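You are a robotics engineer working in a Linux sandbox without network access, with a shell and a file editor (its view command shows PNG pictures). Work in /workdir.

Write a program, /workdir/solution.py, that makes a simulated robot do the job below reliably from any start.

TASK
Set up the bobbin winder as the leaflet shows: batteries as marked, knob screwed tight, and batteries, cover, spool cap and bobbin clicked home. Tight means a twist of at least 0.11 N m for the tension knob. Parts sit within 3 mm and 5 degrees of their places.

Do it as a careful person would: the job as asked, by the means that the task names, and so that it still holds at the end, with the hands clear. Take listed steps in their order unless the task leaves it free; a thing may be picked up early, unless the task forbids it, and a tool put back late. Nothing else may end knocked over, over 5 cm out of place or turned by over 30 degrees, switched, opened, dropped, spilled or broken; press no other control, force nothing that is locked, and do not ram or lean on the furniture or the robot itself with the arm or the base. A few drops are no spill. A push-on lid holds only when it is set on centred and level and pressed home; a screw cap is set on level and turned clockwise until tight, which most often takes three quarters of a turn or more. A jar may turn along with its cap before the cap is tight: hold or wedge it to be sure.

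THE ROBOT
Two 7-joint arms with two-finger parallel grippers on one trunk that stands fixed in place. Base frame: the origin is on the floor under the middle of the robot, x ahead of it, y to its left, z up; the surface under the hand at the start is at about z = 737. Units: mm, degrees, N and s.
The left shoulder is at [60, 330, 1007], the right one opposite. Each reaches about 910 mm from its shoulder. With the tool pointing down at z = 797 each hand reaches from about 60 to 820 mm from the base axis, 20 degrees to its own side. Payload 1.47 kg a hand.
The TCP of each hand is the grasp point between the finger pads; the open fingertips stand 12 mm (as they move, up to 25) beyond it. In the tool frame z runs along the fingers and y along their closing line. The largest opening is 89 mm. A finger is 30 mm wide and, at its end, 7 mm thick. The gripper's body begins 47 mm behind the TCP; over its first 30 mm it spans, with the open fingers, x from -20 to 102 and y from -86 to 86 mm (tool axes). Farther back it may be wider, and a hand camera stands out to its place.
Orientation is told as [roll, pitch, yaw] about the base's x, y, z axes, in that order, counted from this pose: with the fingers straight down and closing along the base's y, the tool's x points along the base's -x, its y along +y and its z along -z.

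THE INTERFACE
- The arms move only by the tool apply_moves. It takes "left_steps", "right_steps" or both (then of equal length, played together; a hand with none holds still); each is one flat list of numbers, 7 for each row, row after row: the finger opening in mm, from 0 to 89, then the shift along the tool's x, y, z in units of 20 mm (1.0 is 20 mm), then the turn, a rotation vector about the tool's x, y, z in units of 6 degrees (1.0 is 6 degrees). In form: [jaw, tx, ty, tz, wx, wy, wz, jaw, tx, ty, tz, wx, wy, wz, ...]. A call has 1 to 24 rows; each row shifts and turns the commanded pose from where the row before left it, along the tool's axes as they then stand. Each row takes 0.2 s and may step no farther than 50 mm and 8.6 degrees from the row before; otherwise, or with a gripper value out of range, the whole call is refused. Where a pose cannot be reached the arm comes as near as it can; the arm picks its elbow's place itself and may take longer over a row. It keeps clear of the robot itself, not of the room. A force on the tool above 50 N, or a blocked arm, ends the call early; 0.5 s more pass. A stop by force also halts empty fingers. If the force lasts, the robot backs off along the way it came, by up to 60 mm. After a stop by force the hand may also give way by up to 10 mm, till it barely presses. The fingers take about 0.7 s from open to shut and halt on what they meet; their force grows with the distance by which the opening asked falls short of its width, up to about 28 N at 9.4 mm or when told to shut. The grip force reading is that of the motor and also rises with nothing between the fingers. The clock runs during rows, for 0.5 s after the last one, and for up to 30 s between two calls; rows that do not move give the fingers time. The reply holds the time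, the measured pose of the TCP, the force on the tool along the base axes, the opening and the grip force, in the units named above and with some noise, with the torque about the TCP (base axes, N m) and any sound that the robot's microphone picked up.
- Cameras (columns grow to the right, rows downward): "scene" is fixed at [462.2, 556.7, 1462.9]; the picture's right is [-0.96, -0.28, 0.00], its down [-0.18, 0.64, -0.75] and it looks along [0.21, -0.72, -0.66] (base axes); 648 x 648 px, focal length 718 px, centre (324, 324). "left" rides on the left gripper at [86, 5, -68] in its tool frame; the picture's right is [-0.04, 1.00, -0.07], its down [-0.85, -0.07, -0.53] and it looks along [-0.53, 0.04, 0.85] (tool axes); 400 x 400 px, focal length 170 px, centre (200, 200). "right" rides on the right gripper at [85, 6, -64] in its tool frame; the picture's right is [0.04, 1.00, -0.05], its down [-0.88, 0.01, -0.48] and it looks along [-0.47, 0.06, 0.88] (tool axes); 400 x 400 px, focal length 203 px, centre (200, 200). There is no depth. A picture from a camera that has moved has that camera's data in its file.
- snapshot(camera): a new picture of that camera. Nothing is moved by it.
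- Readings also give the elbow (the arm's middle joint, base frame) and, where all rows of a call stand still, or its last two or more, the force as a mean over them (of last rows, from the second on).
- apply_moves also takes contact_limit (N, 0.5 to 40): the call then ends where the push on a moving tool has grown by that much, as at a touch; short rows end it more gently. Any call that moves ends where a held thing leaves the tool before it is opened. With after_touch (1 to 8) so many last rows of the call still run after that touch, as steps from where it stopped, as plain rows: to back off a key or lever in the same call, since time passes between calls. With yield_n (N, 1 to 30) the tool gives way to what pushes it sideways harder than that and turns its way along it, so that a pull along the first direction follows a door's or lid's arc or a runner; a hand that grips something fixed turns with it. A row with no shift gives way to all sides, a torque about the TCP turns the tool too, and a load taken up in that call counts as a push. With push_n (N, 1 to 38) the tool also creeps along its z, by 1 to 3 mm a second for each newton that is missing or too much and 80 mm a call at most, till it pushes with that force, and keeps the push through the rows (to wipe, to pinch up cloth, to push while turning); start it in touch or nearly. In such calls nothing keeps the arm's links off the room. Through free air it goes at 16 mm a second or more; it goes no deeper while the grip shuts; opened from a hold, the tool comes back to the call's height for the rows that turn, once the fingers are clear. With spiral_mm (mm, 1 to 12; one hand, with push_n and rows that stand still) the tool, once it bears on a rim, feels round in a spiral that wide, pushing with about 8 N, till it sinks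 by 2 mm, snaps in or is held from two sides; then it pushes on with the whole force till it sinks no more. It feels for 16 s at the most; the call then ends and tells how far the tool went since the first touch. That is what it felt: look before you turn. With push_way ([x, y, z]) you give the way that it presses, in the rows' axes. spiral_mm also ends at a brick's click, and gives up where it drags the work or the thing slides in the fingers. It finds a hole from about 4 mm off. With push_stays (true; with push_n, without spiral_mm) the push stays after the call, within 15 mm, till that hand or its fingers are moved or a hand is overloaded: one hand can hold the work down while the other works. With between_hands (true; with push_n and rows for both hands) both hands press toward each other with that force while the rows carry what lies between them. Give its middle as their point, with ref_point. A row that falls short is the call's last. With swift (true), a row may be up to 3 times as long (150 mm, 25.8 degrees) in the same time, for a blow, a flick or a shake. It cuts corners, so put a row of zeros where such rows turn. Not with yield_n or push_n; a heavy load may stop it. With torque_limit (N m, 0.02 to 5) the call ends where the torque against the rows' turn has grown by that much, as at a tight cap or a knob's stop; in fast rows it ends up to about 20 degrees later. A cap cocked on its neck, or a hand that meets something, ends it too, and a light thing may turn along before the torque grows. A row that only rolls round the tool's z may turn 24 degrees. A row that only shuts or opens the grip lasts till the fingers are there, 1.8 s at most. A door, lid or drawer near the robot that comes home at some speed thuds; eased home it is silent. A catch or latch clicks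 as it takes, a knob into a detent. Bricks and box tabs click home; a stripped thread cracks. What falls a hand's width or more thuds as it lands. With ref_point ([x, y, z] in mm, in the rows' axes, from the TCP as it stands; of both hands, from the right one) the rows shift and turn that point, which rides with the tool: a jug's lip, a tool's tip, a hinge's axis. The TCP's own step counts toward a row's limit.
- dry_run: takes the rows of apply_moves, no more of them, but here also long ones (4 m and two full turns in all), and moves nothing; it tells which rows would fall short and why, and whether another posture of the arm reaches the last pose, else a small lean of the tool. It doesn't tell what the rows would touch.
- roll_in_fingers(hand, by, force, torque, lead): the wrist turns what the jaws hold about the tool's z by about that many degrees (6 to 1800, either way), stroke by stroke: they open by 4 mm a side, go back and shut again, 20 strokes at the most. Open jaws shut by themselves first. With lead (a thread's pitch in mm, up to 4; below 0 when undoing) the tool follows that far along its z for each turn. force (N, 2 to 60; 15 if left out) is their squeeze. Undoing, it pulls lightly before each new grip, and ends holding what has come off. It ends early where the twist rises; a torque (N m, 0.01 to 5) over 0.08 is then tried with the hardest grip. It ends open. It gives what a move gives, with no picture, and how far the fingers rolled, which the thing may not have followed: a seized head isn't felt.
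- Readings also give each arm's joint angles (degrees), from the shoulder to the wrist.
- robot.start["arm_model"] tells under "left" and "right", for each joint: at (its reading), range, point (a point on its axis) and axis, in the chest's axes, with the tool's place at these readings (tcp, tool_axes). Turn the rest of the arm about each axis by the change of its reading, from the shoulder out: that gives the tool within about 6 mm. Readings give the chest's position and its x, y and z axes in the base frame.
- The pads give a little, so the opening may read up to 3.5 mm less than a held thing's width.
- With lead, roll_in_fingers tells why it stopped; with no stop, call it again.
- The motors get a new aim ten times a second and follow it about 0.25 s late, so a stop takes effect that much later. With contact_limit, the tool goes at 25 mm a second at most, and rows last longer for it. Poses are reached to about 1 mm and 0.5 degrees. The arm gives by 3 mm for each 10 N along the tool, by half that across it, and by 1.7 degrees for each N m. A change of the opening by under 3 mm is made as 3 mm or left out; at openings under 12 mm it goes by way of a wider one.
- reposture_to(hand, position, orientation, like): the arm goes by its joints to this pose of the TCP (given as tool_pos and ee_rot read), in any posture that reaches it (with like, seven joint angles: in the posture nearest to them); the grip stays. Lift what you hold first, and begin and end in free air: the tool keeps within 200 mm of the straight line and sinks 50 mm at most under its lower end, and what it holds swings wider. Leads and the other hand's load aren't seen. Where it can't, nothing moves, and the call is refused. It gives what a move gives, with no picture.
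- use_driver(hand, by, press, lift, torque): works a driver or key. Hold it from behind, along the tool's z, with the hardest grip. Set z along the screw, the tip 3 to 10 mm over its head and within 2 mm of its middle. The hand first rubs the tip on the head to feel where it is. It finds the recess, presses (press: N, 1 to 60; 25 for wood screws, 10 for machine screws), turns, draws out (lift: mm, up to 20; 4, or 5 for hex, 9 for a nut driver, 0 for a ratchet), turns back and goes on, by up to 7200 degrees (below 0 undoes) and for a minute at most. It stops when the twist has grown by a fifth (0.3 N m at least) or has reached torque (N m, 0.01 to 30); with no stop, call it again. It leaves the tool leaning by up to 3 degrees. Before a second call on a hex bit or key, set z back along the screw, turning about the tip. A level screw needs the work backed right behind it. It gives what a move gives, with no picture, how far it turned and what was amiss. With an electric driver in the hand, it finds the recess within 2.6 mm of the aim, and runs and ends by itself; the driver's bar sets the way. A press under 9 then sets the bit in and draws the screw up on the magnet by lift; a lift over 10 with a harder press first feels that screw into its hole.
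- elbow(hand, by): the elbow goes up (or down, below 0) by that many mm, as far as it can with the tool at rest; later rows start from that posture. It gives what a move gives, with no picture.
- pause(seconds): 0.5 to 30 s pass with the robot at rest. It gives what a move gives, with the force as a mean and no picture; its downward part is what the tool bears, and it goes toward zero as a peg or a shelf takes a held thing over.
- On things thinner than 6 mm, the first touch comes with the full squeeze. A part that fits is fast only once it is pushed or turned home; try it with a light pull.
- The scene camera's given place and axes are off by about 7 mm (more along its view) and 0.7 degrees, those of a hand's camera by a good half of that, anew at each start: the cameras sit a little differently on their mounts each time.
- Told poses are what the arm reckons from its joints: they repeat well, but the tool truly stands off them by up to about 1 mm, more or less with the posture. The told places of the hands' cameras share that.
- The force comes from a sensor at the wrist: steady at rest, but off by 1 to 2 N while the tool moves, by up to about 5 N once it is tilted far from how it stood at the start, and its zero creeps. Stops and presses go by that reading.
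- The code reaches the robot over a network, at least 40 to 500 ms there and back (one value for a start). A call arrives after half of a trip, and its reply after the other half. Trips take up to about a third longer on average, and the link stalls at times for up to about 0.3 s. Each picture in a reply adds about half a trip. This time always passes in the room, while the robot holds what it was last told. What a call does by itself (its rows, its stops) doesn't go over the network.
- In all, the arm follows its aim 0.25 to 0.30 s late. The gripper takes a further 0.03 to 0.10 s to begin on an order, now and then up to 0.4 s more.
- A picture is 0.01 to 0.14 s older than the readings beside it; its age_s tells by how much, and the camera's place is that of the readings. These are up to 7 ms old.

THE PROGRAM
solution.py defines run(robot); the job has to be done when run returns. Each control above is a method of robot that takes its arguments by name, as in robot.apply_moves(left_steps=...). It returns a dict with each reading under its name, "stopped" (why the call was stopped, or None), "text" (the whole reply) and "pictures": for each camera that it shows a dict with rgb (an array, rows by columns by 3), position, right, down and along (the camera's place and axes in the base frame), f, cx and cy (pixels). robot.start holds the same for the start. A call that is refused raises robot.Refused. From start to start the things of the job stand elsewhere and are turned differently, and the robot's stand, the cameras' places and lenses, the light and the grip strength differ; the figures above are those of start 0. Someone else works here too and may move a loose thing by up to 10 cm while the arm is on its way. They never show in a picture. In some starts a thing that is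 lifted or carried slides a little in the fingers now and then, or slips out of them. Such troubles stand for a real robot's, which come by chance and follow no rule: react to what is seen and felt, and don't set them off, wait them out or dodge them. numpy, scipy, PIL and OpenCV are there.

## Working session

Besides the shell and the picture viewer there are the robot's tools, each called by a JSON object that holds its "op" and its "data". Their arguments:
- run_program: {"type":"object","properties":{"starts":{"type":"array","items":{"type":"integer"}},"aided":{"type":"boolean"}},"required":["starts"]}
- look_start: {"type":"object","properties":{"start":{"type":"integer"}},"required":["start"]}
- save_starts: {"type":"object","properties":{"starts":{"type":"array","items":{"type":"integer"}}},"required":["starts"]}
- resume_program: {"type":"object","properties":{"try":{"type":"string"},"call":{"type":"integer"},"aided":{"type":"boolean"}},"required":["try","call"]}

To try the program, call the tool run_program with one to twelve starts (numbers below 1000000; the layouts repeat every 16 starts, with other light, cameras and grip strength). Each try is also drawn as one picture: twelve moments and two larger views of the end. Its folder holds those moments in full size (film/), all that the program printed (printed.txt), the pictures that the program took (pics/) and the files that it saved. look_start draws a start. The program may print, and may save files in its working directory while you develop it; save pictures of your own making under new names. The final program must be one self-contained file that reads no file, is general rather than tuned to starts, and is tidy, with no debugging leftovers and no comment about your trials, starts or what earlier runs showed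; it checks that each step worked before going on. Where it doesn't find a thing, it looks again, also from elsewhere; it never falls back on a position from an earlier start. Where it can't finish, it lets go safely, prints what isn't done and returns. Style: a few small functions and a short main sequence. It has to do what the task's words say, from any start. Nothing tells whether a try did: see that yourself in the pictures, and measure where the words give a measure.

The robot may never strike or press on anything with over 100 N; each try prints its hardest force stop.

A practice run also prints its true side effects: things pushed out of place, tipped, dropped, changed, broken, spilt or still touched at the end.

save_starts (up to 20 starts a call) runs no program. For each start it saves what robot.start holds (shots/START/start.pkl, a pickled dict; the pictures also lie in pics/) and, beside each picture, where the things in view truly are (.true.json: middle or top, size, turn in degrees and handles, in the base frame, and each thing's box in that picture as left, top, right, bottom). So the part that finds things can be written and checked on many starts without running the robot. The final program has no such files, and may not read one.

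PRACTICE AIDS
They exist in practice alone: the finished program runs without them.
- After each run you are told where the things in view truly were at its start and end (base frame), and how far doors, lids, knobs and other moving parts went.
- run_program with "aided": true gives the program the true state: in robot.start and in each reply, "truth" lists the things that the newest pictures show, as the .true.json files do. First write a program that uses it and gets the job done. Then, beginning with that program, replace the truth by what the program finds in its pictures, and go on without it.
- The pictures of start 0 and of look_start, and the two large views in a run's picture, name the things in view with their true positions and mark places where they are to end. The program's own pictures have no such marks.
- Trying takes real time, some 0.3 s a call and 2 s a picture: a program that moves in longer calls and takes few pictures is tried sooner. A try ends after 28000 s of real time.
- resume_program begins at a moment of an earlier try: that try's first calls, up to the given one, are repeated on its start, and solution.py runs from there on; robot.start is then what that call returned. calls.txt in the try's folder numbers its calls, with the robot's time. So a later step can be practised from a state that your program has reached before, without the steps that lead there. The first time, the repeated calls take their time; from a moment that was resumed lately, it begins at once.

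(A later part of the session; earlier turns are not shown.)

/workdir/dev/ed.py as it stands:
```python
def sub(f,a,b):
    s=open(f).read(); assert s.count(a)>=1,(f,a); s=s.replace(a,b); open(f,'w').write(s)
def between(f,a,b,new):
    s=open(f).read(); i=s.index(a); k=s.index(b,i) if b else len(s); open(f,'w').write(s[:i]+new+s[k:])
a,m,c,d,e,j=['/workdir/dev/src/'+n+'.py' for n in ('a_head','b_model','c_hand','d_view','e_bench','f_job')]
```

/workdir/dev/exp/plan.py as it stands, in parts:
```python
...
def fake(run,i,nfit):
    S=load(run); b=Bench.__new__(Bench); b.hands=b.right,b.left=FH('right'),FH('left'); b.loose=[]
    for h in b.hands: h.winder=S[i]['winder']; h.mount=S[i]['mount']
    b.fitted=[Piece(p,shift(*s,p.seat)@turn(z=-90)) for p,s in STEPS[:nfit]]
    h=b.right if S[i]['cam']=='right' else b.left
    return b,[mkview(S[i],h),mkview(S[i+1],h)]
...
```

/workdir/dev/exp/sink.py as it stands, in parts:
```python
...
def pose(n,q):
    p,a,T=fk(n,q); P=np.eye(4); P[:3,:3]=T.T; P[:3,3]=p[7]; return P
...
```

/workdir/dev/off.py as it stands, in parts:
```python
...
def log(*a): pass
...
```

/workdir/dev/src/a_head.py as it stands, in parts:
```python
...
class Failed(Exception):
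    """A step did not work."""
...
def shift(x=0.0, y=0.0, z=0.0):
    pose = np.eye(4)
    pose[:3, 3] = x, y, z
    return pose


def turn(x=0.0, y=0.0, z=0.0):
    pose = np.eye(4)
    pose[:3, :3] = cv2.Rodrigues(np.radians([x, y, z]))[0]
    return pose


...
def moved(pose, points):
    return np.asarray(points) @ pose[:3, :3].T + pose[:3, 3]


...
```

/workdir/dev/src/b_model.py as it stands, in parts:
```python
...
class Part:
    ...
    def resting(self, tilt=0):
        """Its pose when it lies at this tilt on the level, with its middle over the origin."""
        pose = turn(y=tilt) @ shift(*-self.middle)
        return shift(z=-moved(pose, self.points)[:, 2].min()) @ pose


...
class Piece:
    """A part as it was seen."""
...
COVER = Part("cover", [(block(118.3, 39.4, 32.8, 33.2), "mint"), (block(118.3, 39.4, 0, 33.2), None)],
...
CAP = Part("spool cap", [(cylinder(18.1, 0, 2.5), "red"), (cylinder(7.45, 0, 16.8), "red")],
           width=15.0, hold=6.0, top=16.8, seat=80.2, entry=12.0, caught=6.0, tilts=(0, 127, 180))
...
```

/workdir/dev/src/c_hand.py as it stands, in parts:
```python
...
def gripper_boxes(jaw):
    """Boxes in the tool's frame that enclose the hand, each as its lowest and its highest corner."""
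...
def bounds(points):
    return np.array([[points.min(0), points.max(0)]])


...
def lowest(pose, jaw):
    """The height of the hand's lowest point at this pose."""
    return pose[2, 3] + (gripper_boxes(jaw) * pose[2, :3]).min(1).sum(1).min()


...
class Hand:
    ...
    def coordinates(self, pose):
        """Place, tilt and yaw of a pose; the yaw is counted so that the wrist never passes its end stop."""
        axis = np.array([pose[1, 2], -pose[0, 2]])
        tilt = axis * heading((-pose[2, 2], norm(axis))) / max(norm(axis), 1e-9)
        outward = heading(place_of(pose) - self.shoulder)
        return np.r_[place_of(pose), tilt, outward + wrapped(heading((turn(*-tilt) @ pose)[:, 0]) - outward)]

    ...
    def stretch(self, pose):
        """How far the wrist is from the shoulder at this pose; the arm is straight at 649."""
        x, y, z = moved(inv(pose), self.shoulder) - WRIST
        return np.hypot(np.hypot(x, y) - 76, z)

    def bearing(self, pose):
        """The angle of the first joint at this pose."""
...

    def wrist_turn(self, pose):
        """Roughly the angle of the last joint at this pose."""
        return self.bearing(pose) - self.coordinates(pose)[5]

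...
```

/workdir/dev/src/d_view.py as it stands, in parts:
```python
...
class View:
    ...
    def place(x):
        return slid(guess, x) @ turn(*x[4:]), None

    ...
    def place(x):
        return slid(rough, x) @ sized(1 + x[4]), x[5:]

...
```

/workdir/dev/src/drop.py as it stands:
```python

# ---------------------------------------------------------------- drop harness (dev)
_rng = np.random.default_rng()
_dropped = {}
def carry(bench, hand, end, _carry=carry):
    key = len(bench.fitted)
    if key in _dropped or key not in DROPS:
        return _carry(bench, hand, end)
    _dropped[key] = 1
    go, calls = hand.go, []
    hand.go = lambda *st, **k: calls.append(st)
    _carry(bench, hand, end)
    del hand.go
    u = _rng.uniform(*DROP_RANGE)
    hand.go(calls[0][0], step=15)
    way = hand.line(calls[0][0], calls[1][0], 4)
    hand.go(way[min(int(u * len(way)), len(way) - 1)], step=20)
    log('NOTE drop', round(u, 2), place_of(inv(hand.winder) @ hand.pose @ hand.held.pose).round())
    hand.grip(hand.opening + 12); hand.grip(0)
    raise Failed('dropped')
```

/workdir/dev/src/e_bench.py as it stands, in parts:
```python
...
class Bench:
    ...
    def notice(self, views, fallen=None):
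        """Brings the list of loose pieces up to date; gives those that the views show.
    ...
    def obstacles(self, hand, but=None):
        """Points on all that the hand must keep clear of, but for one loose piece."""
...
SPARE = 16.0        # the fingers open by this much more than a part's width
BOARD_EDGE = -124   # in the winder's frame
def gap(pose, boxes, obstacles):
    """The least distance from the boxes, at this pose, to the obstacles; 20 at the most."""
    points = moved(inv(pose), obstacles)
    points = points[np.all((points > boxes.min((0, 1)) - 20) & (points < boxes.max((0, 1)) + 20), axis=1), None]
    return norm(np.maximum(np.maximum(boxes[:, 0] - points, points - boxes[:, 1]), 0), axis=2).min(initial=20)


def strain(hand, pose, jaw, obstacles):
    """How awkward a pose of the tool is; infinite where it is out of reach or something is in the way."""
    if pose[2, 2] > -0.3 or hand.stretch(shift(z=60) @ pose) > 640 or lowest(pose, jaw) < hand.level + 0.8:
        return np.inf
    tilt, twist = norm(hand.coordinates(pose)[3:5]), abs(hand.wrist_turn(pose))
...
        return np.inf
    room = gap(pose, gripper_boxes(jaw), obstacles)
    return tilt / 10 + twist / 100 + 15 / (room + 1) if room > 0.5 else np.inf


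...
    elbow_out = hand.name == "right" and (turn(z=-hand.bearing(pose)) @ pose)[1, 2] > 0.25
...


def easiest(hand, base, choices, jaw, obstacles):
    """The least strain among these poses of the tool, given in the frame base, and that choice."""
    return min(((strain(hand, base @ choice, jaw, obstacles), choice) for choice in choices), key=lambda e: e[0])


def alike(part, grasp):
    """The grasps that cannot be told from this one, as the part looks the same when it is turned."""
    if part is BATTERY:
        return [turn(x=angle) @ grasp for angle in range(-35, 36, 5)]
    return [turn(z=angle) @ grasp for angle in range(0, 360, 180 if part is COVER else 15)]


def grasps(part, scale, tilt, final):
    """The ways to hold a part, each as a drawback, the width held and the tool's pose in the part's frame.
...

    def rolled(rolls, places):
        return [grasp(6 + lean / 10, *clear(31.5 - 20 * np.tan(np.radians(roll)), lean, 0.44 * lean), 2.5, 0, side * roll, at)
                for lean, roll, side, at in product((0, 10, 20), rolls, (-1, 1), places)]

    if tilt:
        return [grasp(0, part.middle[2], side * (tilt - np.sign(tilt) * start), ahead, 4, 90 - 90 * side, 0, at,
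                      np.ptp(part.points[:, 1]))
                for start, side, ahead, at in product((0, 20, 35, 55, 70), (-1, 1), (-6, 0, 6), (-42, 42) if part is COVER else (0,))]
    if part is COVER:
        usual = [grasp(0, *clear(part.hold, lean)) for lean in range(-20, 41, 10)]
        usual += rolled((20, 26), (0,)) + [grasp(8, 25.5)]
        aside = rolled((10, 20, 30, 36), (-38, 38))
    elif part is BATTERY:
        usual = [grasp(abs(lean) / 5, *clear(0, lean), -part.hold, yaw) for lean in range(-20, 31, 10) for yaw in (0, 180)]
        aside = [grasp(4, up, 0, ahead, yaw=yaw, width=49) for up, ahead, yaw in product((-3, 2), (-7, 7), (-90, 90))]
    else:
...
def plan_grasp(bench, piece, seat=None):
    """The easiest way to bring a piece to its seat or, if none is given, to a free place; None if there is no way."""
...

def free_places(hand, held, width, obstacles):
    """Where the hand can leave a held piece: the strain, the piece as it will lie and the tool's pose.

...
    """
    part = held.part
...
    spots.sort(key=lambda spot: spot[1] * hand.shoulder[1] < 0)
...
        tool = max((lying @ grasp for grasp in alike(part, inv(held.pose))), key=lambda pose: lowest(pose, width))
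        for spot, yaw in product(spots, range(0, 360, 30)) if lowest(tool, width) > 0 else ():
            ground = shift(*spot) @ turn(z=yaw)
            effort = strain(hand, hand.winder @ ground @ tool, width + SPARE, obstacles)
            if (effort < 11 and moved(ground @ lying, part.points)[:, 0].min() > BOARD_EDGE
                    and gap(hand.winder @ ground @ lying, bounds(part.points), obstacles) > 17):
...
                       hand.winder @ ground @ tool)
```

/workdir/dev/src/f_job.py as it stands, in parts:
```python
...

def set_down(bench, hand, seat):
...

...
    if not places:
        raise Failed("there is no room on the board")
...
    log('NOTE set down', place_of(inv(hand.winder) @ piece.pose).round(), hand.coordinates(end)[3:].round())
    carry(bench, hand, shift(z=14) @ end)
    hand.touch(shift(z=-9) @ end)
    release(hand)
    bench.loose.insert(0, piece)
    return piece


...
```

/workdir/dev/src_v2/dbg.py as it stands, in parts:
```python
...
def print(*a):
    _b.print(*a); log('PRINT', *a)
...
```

```bash
cd /workdir/dev && python3 - <<'E'
from ed import *
between(e,'def strain','def easiest','''def strain(hand, pose, jaw, obstacles):
    """How awkward a pose of the tool is; infinite where it is out of reach or something is in the way."""
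    if pose[2, 2] > -0.3 or hand.stretch(shift(z=60) @ pose) > 640 or lowest(pose, jaw) < hand.level + 0.8:
        return np.inf
    tilt, twist = norm(hand.coordinates(pose)[3:5]), abs(hand.wrist_turn(pose))
    if twist + max(tilt, 30) > 180 or not arm_is_clear(hand, pose, obstacles):
        return np.inf
    room = gap(pose, gripper_boxes(jaw), obstacles)
    return tilt / 10 + twist / 100 + 15 / (room + 1) if room > 0.5 else np.inf


def arm_is_clear(hand, pose, obstacles):
    """Whether the wrist and the elbow stay clear of the desk, and of the wall and the binder on the right."""
    wrist = moved(pose, WRIST) - (0, 0, 76 * norm(pose[:2, 2]))
    elbow_out = hand.name == "right" and (turn(z=-hand.bearing(pose)) @ pose)[1, 2] > 0.25
    return (not elbow_out and moved(inv(hand.winder), wrist)[1] > -400
            and min(wrist[2] - hand.level, norm(obstacles - wrist, axis=1).min()) > 85)


''')
sub(e,'product((20, 35, 55, 70), (-1, 1), (0, 8),','product((0, 20, 35, 55, 70), (-1, 1), (-6, 0, 6),')
between(e,'def free_places',None,'''def free_places(hand, held, width, obstacles):
    """Where the hand can leave a held piece: the strain, the piece as it will lie and the tool's pose.

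    A piece that has fallen over is turned to its next face, or so near to it that it rights itself.
    """
    part = held.part
    face = max([0] + [tilt for tilt in part.tilts if tilt < held.tilt])
    spots = [(-50, side * y) for y in range(170, 301, 40) for side in (-1, 1)] + [(-97, y) for y in (0, -60, 60)]
    spots.sort(key=lambda spot: spot[1] * hand.shoulder[1] < 0)
    ways = [(0, face, 0), (5, face, 15), (15, face, 50 if part is CAP else 35), (30, held.tilt, 0)]
    for drawback, rest, short in ways if held.tilt else ways[:1]:
        lying = shift(z=6 * bool(short)) @ part.resting(rest + short * np.sign(held.tilt))
        tool = max((lying @ grasp for grasp in alike(part, inv(held.pose))), key=lambda pose: lowest(pose, width))
        for spot, yaw in product(spots, range(0, 360, 30)) if lowest(tool, width) > 0 else ():
            ground = shift(*spot) @ turn(z=yaw)
            effort = strain(hand, hand.winder @ ground @ tool, width + SPARE, obstacles)
            if (effort < 11 and moved(ground @ lying, part.points)[:, 0].min() > BOARD_EDGE
                    and gap(hand.winder @ ground @ lying, bounds(part.points), obstacles) > 17):
                yield (effort + drawback, Piece(part, hand.winder @ ground @ part.resting(rest), rest),
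                       hand.winder @ ground @ tool)
''')
between(j,'def set_down',"    log('NOTE set down'",'''def set_down(bench, hand, seat):
    """Leaves the held part on the board, where it can best be taken on toward its seat."""
    def total_strain(place):
        onward = plan_grasp(bench, place[1], None if place[1].tilt else seat)
        return place[0] + (onward.strain if onward else 100)

    places = list(islice(free_places(hand, hand.held, hand.opening, bench.obstacles(hand)), 80))
    if not places:
        raise Failed("there is no room on the board")
    _, piece, end = min(places[::len(places) // 20 | 1], key=total_strain)
''')
E
python3 exp/plan.py 2>&1 | grep -v "direct\|NOTE" | sed 's/\. / /g; s/\.\]/]/g; s/  */ /g'; cat > exp/why.py <<'E'
from plan import *
b,V=fake('18:21',58,2); piece=[p for p in b.notice(V,COVER) if p.part is COVER][0]; h=b.left; O=b.obstacles(h,but=piece)
R=[]
for dr,w,g in grasps(COVER,b.scale,0,False):
    for t in alike(COVER,g):
        p=piece.pose@t
        if h.stretch(shift(z=60)@p)<645: R.append((round(gap(p,gripper_boxes(w+SPARE),O),1),[k for k in range(15) if gap(p,gripper_boxes(w+SPARE)[k:k+1],O)<.5],round(h.stretch(shift(z=60)@p)),round(h.wrist_turn(p)),h.coordinates(p).round().tolist()))
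for r in sorted(R,reverse=True)[:8]: print(r)
E
cd exp && python3 why.py
```

```text
18:20 34 [(array([803., 252., 756]), 0, np.float64(0.92))]
18:20 39 [(array([793., 127., 756]), 180, np.float64(0.91))]
 left 11.7 take [769 177 769 -31 -15 116] put [621 197 851 -5 -55 -6] 6.3 90 0.1
 left 14.1 take [647 195 852 2 20 -6] put [583 201 802 -5 -55 -6] 11.3 0 0.2
18:23 44 [(array([714., 104., 772]), 180, np.float64(0.86))]
 left 11.5 take [673 115 793 -5 -19 -16] put [ 570 106 857 36 -60 -149] 8.7 90 0.2
 left 11.2 take [602 125 786 -18 30 31] put [616 117 788 1 -55 1] 6.5 0 0.2
18:21 58 [(array([831., 22., 773]), 0, np.float64(0.98))]
 NONE 0.1
18:21 14 [(array([728., -61., 825]), -90, np.float64(0.54))]
 right 15.1 take [731 -69 846 8 -2 -57] put [ 604 -314 797 -34 -44 -38] 12.7 0 0.4
18:21 35 [(array([798., 131., 768]), 0, np.float64(0.77))]
17:23 47 [(array([ 627., -195., 764]), 180, np.float64(0.98))]
 right 15.0 take [ 628 -195 786 -2 20 5] put [ 570 -220 783 0 -55 0] 11.4 90 0.3
 right 18.1 take [ 603 -220 786 -0 35 0] put [ 577 -220 789 0 -40 0] 9.9 0 0.3
17:23 42 [(array([ 640., -228., 764]), 0, np.float64(0.97))]
spool 90 0
 right 14.2 take [ 672 -240 790 -0 20 0] put [ 577 -220 809 0 -55 0] 11.4 0 0.3
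spool 90 90
 right 15.9 take [ 660 -233 793 -35 -0 -90] put [ 582 -205 804 -35 -20 120] 10.6 0 0.3
spool 90 180
 right 10.6 take [ 643 -240 785 0 -55 0] put [ 602 -220 799 -0 35 0] 4.3 0 0.3
spool 90 270
 right 23.1 take [ 660 -246 794 -0 0 -90] put [ 577 -220 810 0 -55 0] 21.4 0 0.2
spool cap 127 0
 right 24.4 take [ 672 -240 784 -0 20 0] put [ 577 -220 797 0 -57 0] 21.6 0 0.2
spool cap 127 90
 right 32.4 take [ 660 -234 787 0 -0 90] put [ 597 -220 787 -0 -0 0] 30.8 127 0.2
 right 24.4 take [ 597 -220 787 -0 35 0] put [ 572 -220 792 0 -42 0] 20.1 0 0.2
spool cap 127 180
 right 24.6 take [ 646 -240 783 0 -55 0] put [ 602 -227 797 11 19 -30] 18.3 0 0.3
spool cap 127 270
 right 32.5 take [ 660 -246 787 -0 0 -90] put [ 597 -220 787 -0 -0 0] 30.8 127 0.2
 right 24.4 take [ 597 -220 787 -0 35 0] put [ 572 -220 792 0 -42 0] 20.1 0 0.2
spool cap 180 0
 right 7.0 take [ 665 -238 785 -0 -0 15] put [ 578 -220 784 0 -53 0] 6.2 127 0.3
 right 24.4 take [ 597 -220 787 -0 35 0] put [ 572 -220 792 0 -42 0] 20.1 0 0.2
spool cap 180 90
 right 7.0 take [ 665 -238 785 -0 0 15] put [ 578 -220 784 0 -53 0] 6.2 127 0.3
 right 24.4 take [ 597 -220 787 -0 35 0] put [ 572 -220 792 0 -42 0] 20.1 0 0.2
spool cap 180 180
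 right 7.0 take [ 665 -238 785 -0 0 15] put [ 578 -220 784 0 -53 0] 6.2 127 0.3
 right 24.4 take [ 597 -220 787 -0 35 0] put [ 572 -220 792 0 -42 0] 20.1 0 0.2
spool cap 180 270
 right 7.0 take [ 665 -238 785 -0 0 15] put [ 578 -220 784 0 -53 0] 6.2 127 0.3
 right 24.4 take [ 597 -220 787 -0 35 0] put [ 572 -220 792 0 -42 0] 20.1 0 0.2
bobbin 90 0
 right 14.2 take [ 672 -240 786 -0 20 0] put [ 577 -220 787 0 -55 0] 11.4 0 0.3
bobbin 90 90
 right 22.9 take [ 660 -234 789 0 -0 90] put [ 577 -220 790 0 -55 0] 21.4 0 0.3
bobbin 90 180
 right 14.4 take [ 646 -240 785 0 -55 0] put [ 602 -226 788 10 17 -30] 8.1 0 0.3
bobbin 90 270
 right 23.1 take [ 660 -246 789 -0 0 -90] put [ 577 -220 790 0 -55 0] 21.4 0 0.3
(np.float64(0.0), [6, 7, 8, 9], 609, -124, [813.0, 60.0, 791.0, 5.0, -36.0, 98.0])
(np.float64(0.0), [6], 627, -123, [815.0, 60.0, 795.0, 4.0, -30.0, 98.0])
(np.float64(0.0), [5, 6, 7, 8, 9, 10], 630, -130, [813.0, 60.0, 793.0, 16.0, -34.0, 101.0])
(np.float64(0.0), [3, 4], 636, 63, [825.0, -20.0, 798.0, -17.0, -31.0, -87.0])
(np.float64(0.0), [2, 3, 4, 10], 636, 57, [824.0, -20.0, 793.0, -6.0, -37.0, -85.0])
(np.float64(0.0), [2, 3, 4, 10], 622, 64, [823.0, -20.0, 794.0, -16.0, -37.0, -88.0])
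(np.float64(0.0), [1, 2, 3, 4], 642, 61, [822.0, 20.0, 800.0, -7.0, -27.0, -84.0])
(np.float64(0.0), [1, 2, 3, 4], 628, 66, [821.0, 20.0, 801.0, -17.0, -28.0, -87.0])
```

```bash
cd /workdir && ls dev dev/src && cat dev/build.sh && wc -l dev/src/*.py
```

```text
dev:
CAL.pkl
base0.py
build.sh
cal3:0.npy
cal3:14.npy
cal4:9.npy
collect.py
det.py
ed.py
elb.py
exp
exp1.py
fk.py
geo.py
hov.py
kin.py
lg.sh
mm.py
mont.py
off.py
rr.py
seat.py
shp.py
src
src_v1
src_v2
summ.py
t.py
vis0.py

dev/src:
a_head.py
b_model.py
c_hand.py
d_view.py
dbg.py
drop.py
e_bench.py
f_job.py
#!/bin/bash
# dev build: with logging; optional args: DROPS DROP_RANGE
cd /workdir && cat dev/src/?_*.py dev/src/dbg.py > solution.py
if [ -n "$1" ]; then echo "DROPS, DROP_RANGE = $1, $2" >> solution.py; cat dev/src/drop.py >> solution.py; fi
python3 -c "import solution" && wc -l solution.py
   65 dev/src/a_head.py
   93 dev/src/b_model.py
  225 dev/src/c_hand.py
  258 dev/src/d_view.py
   69 dev/src/dbg.py
   20 dev/src/drop.py
  230 dev/src/e_bench.py
  284 dev/src/f_job.py
 1244 total
```

```bash
cd /workdir && cat dev/src/a_head.py dev/src/b_model.py dev/src/c_hand.py
```

```text
"""Sets up the bobbin winder: batteries, cover, tension knob, spool, spool cap and bobbin.

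Poses are 4 x 4 matrices in the base frame; lengths are in mm and angles in degrees.
"""
from copy import copy
from dataclasses import dataclass
from functools import lru_cache
from itertools import islice, product

import cv2
import numpy as np
from numpy.linalg import inv, norm
from scipy import ndimage
from scipy.spatial.transform import Rotation


class Failed(Exception):
    """A step did not work."""


# ---------------------------------------------------------------- poses

def shift(x=0.0, y=0.0, z=0.0):
    pose = np.eye(4)
    pose[:3, 3] = x, y, z
    return pose


def turn(x=0.0, y=0.0, z=0.0):
    pose = np.eye(4)
    pose[:3, :3] = cv2.Rodrigues(np.radians([x, y, z]))[0]
    return pose


def sized(scale):
    return np.diag([scale, scale, scale, 1])


def scale_of(pose):
    return norm(pose[:, 0])


def turn_of(pose):
    return Rotation.from_matrix(pose[:3, :3]).as_rotvec(degrees=True)


def place_of(pose):
    return pose[:3, 3]


def heading(vector):
    return np.degrees(np.arctan2(vector[1], vector[0]))


def wrapped(angle):
    return (angle + 180) % 360 - 180


def moved(pose, points):
    return np.asarray(points) @ pose[:3, :3].T + pose[:3, 3]


DOWN = turn(x=180)        # fingers down, camera on the far side
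TOLD_ZERO = turn(y=180)   # the pose that the robot counts its angles from


# ---------------------------------------------------------------- the kit's shapes, at scale 1

def cylinder(radius, low, high, x=0.0, y=0.0):
    a = np.linspace(0, 2 * np.pi, 32, endpoint=False)
    return np.vstack([np.c_[x + radius * np.cos(a), y + radius * np.sin(a), np.full(32, z)] for z in (low, high)])


def block(depth, width, low, high, x=0.0, y=0.0):
    us, vs = (np.linspace(-side / 2, side / 2, int(side / 10) + 2) for side in (depth, width))
    rim = list(product(us, vs[[0, -1]])) + list(product(us[[0, -1]], vs[1:-1]))
    return np.array([(x + u, y + v, z) for u, v in rim for z in (low, high)])


def lying(points):
    return moved(turn(y=90), points)


# The winder's frame: origin under its middle, x toward the battery bays, y toward the spool pin.
PIN, POST, SPINDLE = (-31.25, 68.75), (-33.2, 2.9), (-29.3, -62.85)
HOLDER, BAYS = (31.6, 0.0), ((31.6, -27.0), (31.6, 27.0))
PLATE_TOP, LABEL_TOP = 23.6, 27.7
WINDER = [(np.vstack([block(120.7, 195.2, 12.3, 22.1), block(117.5, 192.6, 12.3, PLATE_TOP)]), "white"),
          (cylinder(17.7, PLATE_TOP, 25.4, *PIN), "red"),
          (cylinder(19.85, PLATE_TOP, 34.4, *SPINDLE), "teal")]
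BODY = block(125, 200, 0, PLATE_TOP)
FITTINGS = [block(6, 6, PLATE_TOP, 90.7, *PIN), block(6, 6, PLATE_TOP, 51.5, *SPINDLE),
            block(6, 6, PLATE_TOP, 45.5, *POST), cylinder(10.6, PLATE_TOP, 34.0, *POST),
            *[block(32, 3, PLATE_TOP, 46.0, HOLDER[0], y) for y in (-53, 0, 53)],
            *[block(30, 5, PLATE_TOP, 46.0, x, y + end) for (x, y), end in product(BAYS, (-20, 20))]]


@dataclass(eq=False)
class Part:
    """A kind of loose part. Its frame has z up as it is fitted, and x along it if it is long."""
    name: str
    shape: list      # convex pieces with their colours; a piece with none has no clear outline
    width: float     # between the fingers
    hold: float      # how far down the fingertips reach
    top: float
    seat: float      # the height of its origin on the winder
    entry: float     # this far above its seat it is clear of what takes it
    caught: float    # and from this far down it is guided by it
    tilts: tuple     # the angles about its y at which it can lie
    clicks: bool = True

    @property
    def points(self):
        return np.vstack([points for points, _ in self.shape])

    @property
    def middle(self):
        return (self.points.min(0) + self.points.max(0)) / 2

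    def resting(self, tilt=0):
        """Its pose when it lies at this tilt on the level, with its middle over the origin."""
        pose = turn(y=tilt) @ shift(*-self.middle)
        return shift(z=-moved(pose, self.points)[:, 2].min()) @ pose


@dataclass(eq=False)
class Piece:
    """A part as it was seen."""
    part: Part
    pose: np.ndarray
    tilt: float = 0
    score: float = 0

    @property
    def points(self):
        return moved(self.pose, self.part.points)

    @property
    def middle(self):
        return moved(self.pose, self.part.middle)


BATTERY = Part("battery", [(lying(cylinder(12.4, -24.2, 8.5)), "blue"), (lying(cylinder(12.4, 8.5, 22.9)), "white")],
               width=25.2, hold=-5.0, top=12.3, seat=40.2, entry=19.0, caught=13.5, tilts=(0, 90, -90))
COVER = Part("cover", [(block(118.3, 39.4, 32.8, 33.2), "mint"), (block(118.3, 39.4, 0, 33.2), None)],
             width=40.0, hold=14.0, top=34.3, seat=23.6, entry=30.0, caught=12.0, tilts=(0, 90))
KNOB = Part("tension knob", [(np.vstack([cylinder(12.75, 0, 15.5), cylinder(11.5, 0, 17.0)]), "black")],
            width=25.4, hold=3.0, top=17.7, seat=35.0, entry=12.0, caught=8.0, tilts=(0, 90), clicks=False)
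SPOOL = Part("spool", [(cylinder(16.5, 4.5, 51.5), "purple"), (cylinder(17.6, 52.0, 53.8), "white"),
                       (cylinder(17.6, 0, 1.8), None)],
             width=34.5, hold=28.0, top=54.0, seat=25.4, entry=66.0, caught=40.0, tilts=(0, 90), clicks=False)
CAP = Part("spool cap", [(cylinder(18.1, 0, 2.5), "red"), (cylinder(7.45, 0, 16.8), "red")],
           width=15.0, hold=6.0, top=16.8, seat=80.2, entry=12.0, caught=6.0, tilts=(0, 127, 180))
BOBBIN = Part("bobbin", [(cylinder(12.4, 0, 10.4), "gold")],
              width=24.6, hold=2.0, top=11.1, seat=39.4, entry=14.0, caught=9.0, tilts=(0, 90))

STEPS = [(BATTERY, BAYS[0]), (BATTERY, BAYS[1]), (COVER, HOLDER), (KNOB, POST), (SPOOL, PIN), (CAP, PIN),
         (BOBBIN, SPINDLE)]   # in the leaflet's order

# ---------------------------------------------------------------- hands

TABLE_LEVEL = 745.0    # a first guess only; it is measured before anything is touched
CLEAR_HEIGHT = 140.0   # above the board
WRIST = (0, 0, -247)   # in the tool's frame


def tip_length(jaw):
    """How far the fingertips stand beyond the TCP at this opening."""
    return np.sqrt(55 ** 2 - ((jaw - 19) / 2) ** 2) - 30


@lru_cache(maxsize=None)
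def gripper_boxes(jaw):
    """Boxes in the tool's frame that enclose the hand, each as its lowest and its highest corner."""
    pad, tip = jaw / 2, tip_length(jaw)
    finger = [((-15, pad, tip - 12), (15, pad + 7, tip)), ((-15, pad, -50), (15, pad + 14, tip - 12))]
    finger += [((-8, pad, -75), (8, min(pad + out, 86), tip - back)) for out, back in ((26, 43), (39, 52), (52, 61))]
    other = [((low[0], -high[1], low[2]), (high[0], -low[1], high[2])) for low, high in finger]
    palm = [((-22, -54, -80), (22, 54, -47))]
    wrist = [((-38, -54, -260), (38, 54, -80)), ((-58, -18, -125), (0, 18, -80))]
    camera = [((30, -10, -125), (80, 10, -80)), ((66, -25, -105), (112, 25, -52))]
    return np.array(finger + other + palm + wrist + camera)


def bounds(points):
    return np.array([[points.min(0), points.max(0)]])


def corners(boxes):
    return np.array([list(product(*zip(low, high))) for low, high in boxes])


def lowest(pose, jaw):
    """The height of the hand's lowest point at this pose."""
    return pose[2, 3] + (gripper_boxes(jaw) * pose[2, :3]).min(1).sum(1).min()


def tool_pose(place, tilt, yaw):
    return shift(*place) @ turn(*tilt) @ turn(z=yaw) @ DOWN


class Hand:
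    """One arm with its gripper and its camera."""

    def __init__(self, robot, name):
        self.robot, self.name = robot, name
        self.shoulder = np.add(robot.start["chest position"], robot.start["arm_model"][name]["point"][0])
        self.sense = robot.start["arm_model"][name]["axis"][0][2]
        self.mount = np.zeros(6)             # how far the camera sits off its told place
        self.winder = shift(z=TABLE_LEVEL)   # the winder's pose and size, as this arm reckons them
        self.held = None                     # the piece in the fingers, with its pose in the tool's frame
        self.heard = ""
        self.read(robot.start)
        self.jaw, self.idle_force = 89, self.force

    @property
    def level(self):
        return self.winder[2, 3]

    def read(self, reply, aim=None):
        """Takes over a reply's readings; aim is the commanded pose, where it is known."""
        self.pose = shift(*reply[self.name + "_tool_pos"])
        self.pose[:3, :3] = Rotation.from_euler("xyz", reply[self.name + "_ee_rot"], degrees=True).as_matrix()
        self.aim = self.pose = self.pose @ TOLD_ZERO
        if aim is not None and self.is_at(aim):
            off = inv(self.pose) @ aim
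            self.aim = self.pose @ shift(*0.6 * place_of(off)) @ turn(*0.6 * turn_of(off))
        self.opening = reply[self.name + "_opening"]
        self.force, self.moment = np.array(reply[self.name + "_wrist_force"]), np.array(reply[self.name + "_moment"])
        self.heard += str(reply.get("heard", ""))
        return reply

    def order(self, control, aim=None, **arguments):
        """Calls one of the robot's controls; tells why it stopped, if it did."""
        try:
            return self.read(control(**arguments), aim)["stopped"]
        except self.robot.Refused as refusal:
            raise Failed(str(refusal)) from refusal

    def is_at(self, pose):
        off = inv(self.pose) @ pose
        return norm(place_of(off)) < 1.7 and norm(turn_of(off)) < 1.0

    def play(self, rows, aim=None, **options):
        steps = [float(value) for row in rows for value in (self.jaw, *row)]
        return self.order(self.robot.apply_moves, aim, **{self.name + "_steps": steps}, **options)

    def coordinates(self, pose):
        """Place, tilt and yaw of a pose; the yaw is counted so that the wrist never passes its end stop."""
        axis = np.array([pose[1, 2], -pose[0, 2]])
        tilt = axis * heading((-pose[2, 2], norm(axis))) / max(norm(axis), 1e-9)
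        outward = heading(place_of(pose) - self.shoulder)
        return np.r_[place_of(pose), tilt, outward + wrapped(heading((turn(*-tilt) @ pose)[:, 0]) - outward)]

    def line(self, start, end, step=30.0):
        """The poses on the straight way from start to end, one for each row."""
        start, end = self.coordinates(start), self.coordinates(end)
        change = end - start
        count = int(max(norm(change[:3]) / step, (norm(change[3:5]) + abs(change[5])) / 8)) + 1
        return [tool_pose(c[:3], c[3:5], c[5]) for c in np.linspace(start, end, count + 1)[1:]]

    def move(self, stations, step=30.0, **options):
        """Goes through the stations; tells why it stopped, if it did."""
        poses = [self.aim]
        for station in [*stations, stations[-1]]:
            poses += self.line(poses[-1], station, step)
        steps = [inv(a) @ b for a, b in zip(poses, poses[1:])]
        rows = [(*place_of(s) / 20, *turn_of(s) / 6) for s in steps]
        for i in range(0, len(rows), 24):
            stopped = self.play(rows[i:i + 24], poses[min(i + 24, len(rows))], **options)
            if stopped:
                return stopped
        return None

    def go(self, *stations, step=30.0, **options):
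        """Goes through free air and makes sure that it arrives."""
        for _ in range(4):
            stopped = self.move(stations, step, **options)
            if stopped:
                raise Failed(stopped)
            if self.is_at(stations[-1]):
                self.idle_force = self.force
                return
            if norm(self.force - self.idle_force) > 7:
                self.ease_off()
                break
            stations = stations[-1:]
        raise Failed(f"the {self.name} hand falls short of its pose")

    def touch(self, goal, force=3.0):
        """Goes slowly toward the goal; tells whether it met something on the way."""
        return bool(self.move([goal], step=2.0, contact_limit=force))

    def bear_down(self, force, limit, click=False):
        """Presses straight down, giving way sideways, till the tool sinks no more or something clicks."""
        for _ in range(60):
            height, felt = self.pose[2, 3], self.force - self.idle_force
            self.nudge([*np.clip(0.12 * felt[:2], -1, 1), np.clip(0.3 * (felt[2] - force - 1.5), -2.5, 2.5)])
            borne = self.force[2] - self.idle_force[2] > force - 1 and height - self.pose[2, 3] < 0.3
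            if borne or self.pose[2, 3] < limit or (click and "snap" in self.heard):
                return

    def ease_off(self):
        """Takes the load off the tool."""
        self.move([self.pose], step=4.0)

    def nudge(self, way):
        aim = shift(*way) @ self.aim
        if not self.play([(*np.dot(way, aim[:3, :3]) / 20, 0, 0, 0), np.zeros(6), np.zeros(6)]):
            self.aim = aim

    def feel_round(self, width):
        """Feels for a hole in a spiral, from the rim on which the tool bears."""
        self.play([np.zeros(6)] * 4, push_n=8, spiral_mm=width, push_way=(-self.pose[2, :3]).tolist())

    def grip(self, jaw):
        self.jaw = jaw
        self.play([np.zeros(6)], self.aim)

    def stretch(self, pose):
        """How far the wrist is from the shoulder at this pose; the arm is straight at 649."""
        x, y, z = moved(inv(pose), self.shoulder) - WRIST
        return np.hypot(np.hypot(x, y) - 76, z)

    def bearing(self, pose):
        """The angle of the first joint at this pose."""
        return heading(moved(pose, WRIST) - self.shoulder)

    def wrist_turn(self, pose):
        """Roughly the angle of the last joint at this pose."""
        return self.bearing(pose) - self.coordinates(pose)[5]

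    def within_reach(self, pose):
        """The pose, drawn toward the shoulder as far as needed."""
        while self.stretch(pose) > 640:
            back = (self.shoulder - place_of(pose))[:2]
            pose = shift(*2 * back / norm(back)) @ pose
        return pose

    def aloft(self, pose):
        """The pose, raised till the whole hand is above all that stands on the board."""
        return self.within_reach(shift(z=max(0, self.level + CLEAR_HEIGHT - lowest(pose, 19))) @ pose)

    def swing(self, pose):
        """Goes to the pose by the joints, ending with the elbow up, clear of the wall."""
        angles = Rotation.from_matrix((pose @ TOLD_ZERO)[:3, :3]).as_euler("xyz", degrees=True)
        lean = np.degrees(np.arcsin((turn(z=-self.bearing(pose)) @ pose)[0, 2]))
        posture = np.array([self.sense * self.bearing(pose), 20, 0, 100, 0, 60 - lean, self.sense * self.wrist_turn(pose)])
        try:
            stopped = self.order(self.robot.reposture_to, pose, hand=self.name, position=place_of(pose).tolist(),
                                 orientation=angles.tolist(), like=posture.tolist())
        except Failed:
            stopped = self.move([pose])
        if stopped:
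            raise Failed(stopped)

    def rise(self):
        if not self.is_at(self.aloft(self.pose)):
            self.go(self.aloft(self.pose))

    def travel(self, goal, jaw=89):
        """Goes up, across and down to the goal with empty fingers."""
        self.rise()
        if jaw != self.jaw:
            self.grip(jaw)
        self.swing(self.aloft(goal))
        self.go(goal)

    def home(self):
        return shift(*self.shoulder + (400, 0, -40)) @ turn(y=-10) @ DOWN

    def look(self):
        view = View(self.robot.snapshot(camera=self.name)["pictures"][self.name], self)
        return view.without([moved(self.pose, self.held.points)]) if self.held else view

    def look_at(self, target, distance, lean=25, spin=0):
        """Takes a picture of the target from above, with the target clear of the fingers."""
        turned = turn(z=heading(target - self.shoulder)) @ turn(y=-lean) @ turn(z=spin) @ DOWN
        self.travel(self.aloft(shift(*target) @ turned @ shift(0.35 * distance - 86, 0, 68 - 0.94 * distance)))
        return self.look()

    def look_twice(self, target, distance=230):
        return [self.look_at(target, distance, spin=spin) for spin in (-55, 55)]
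```

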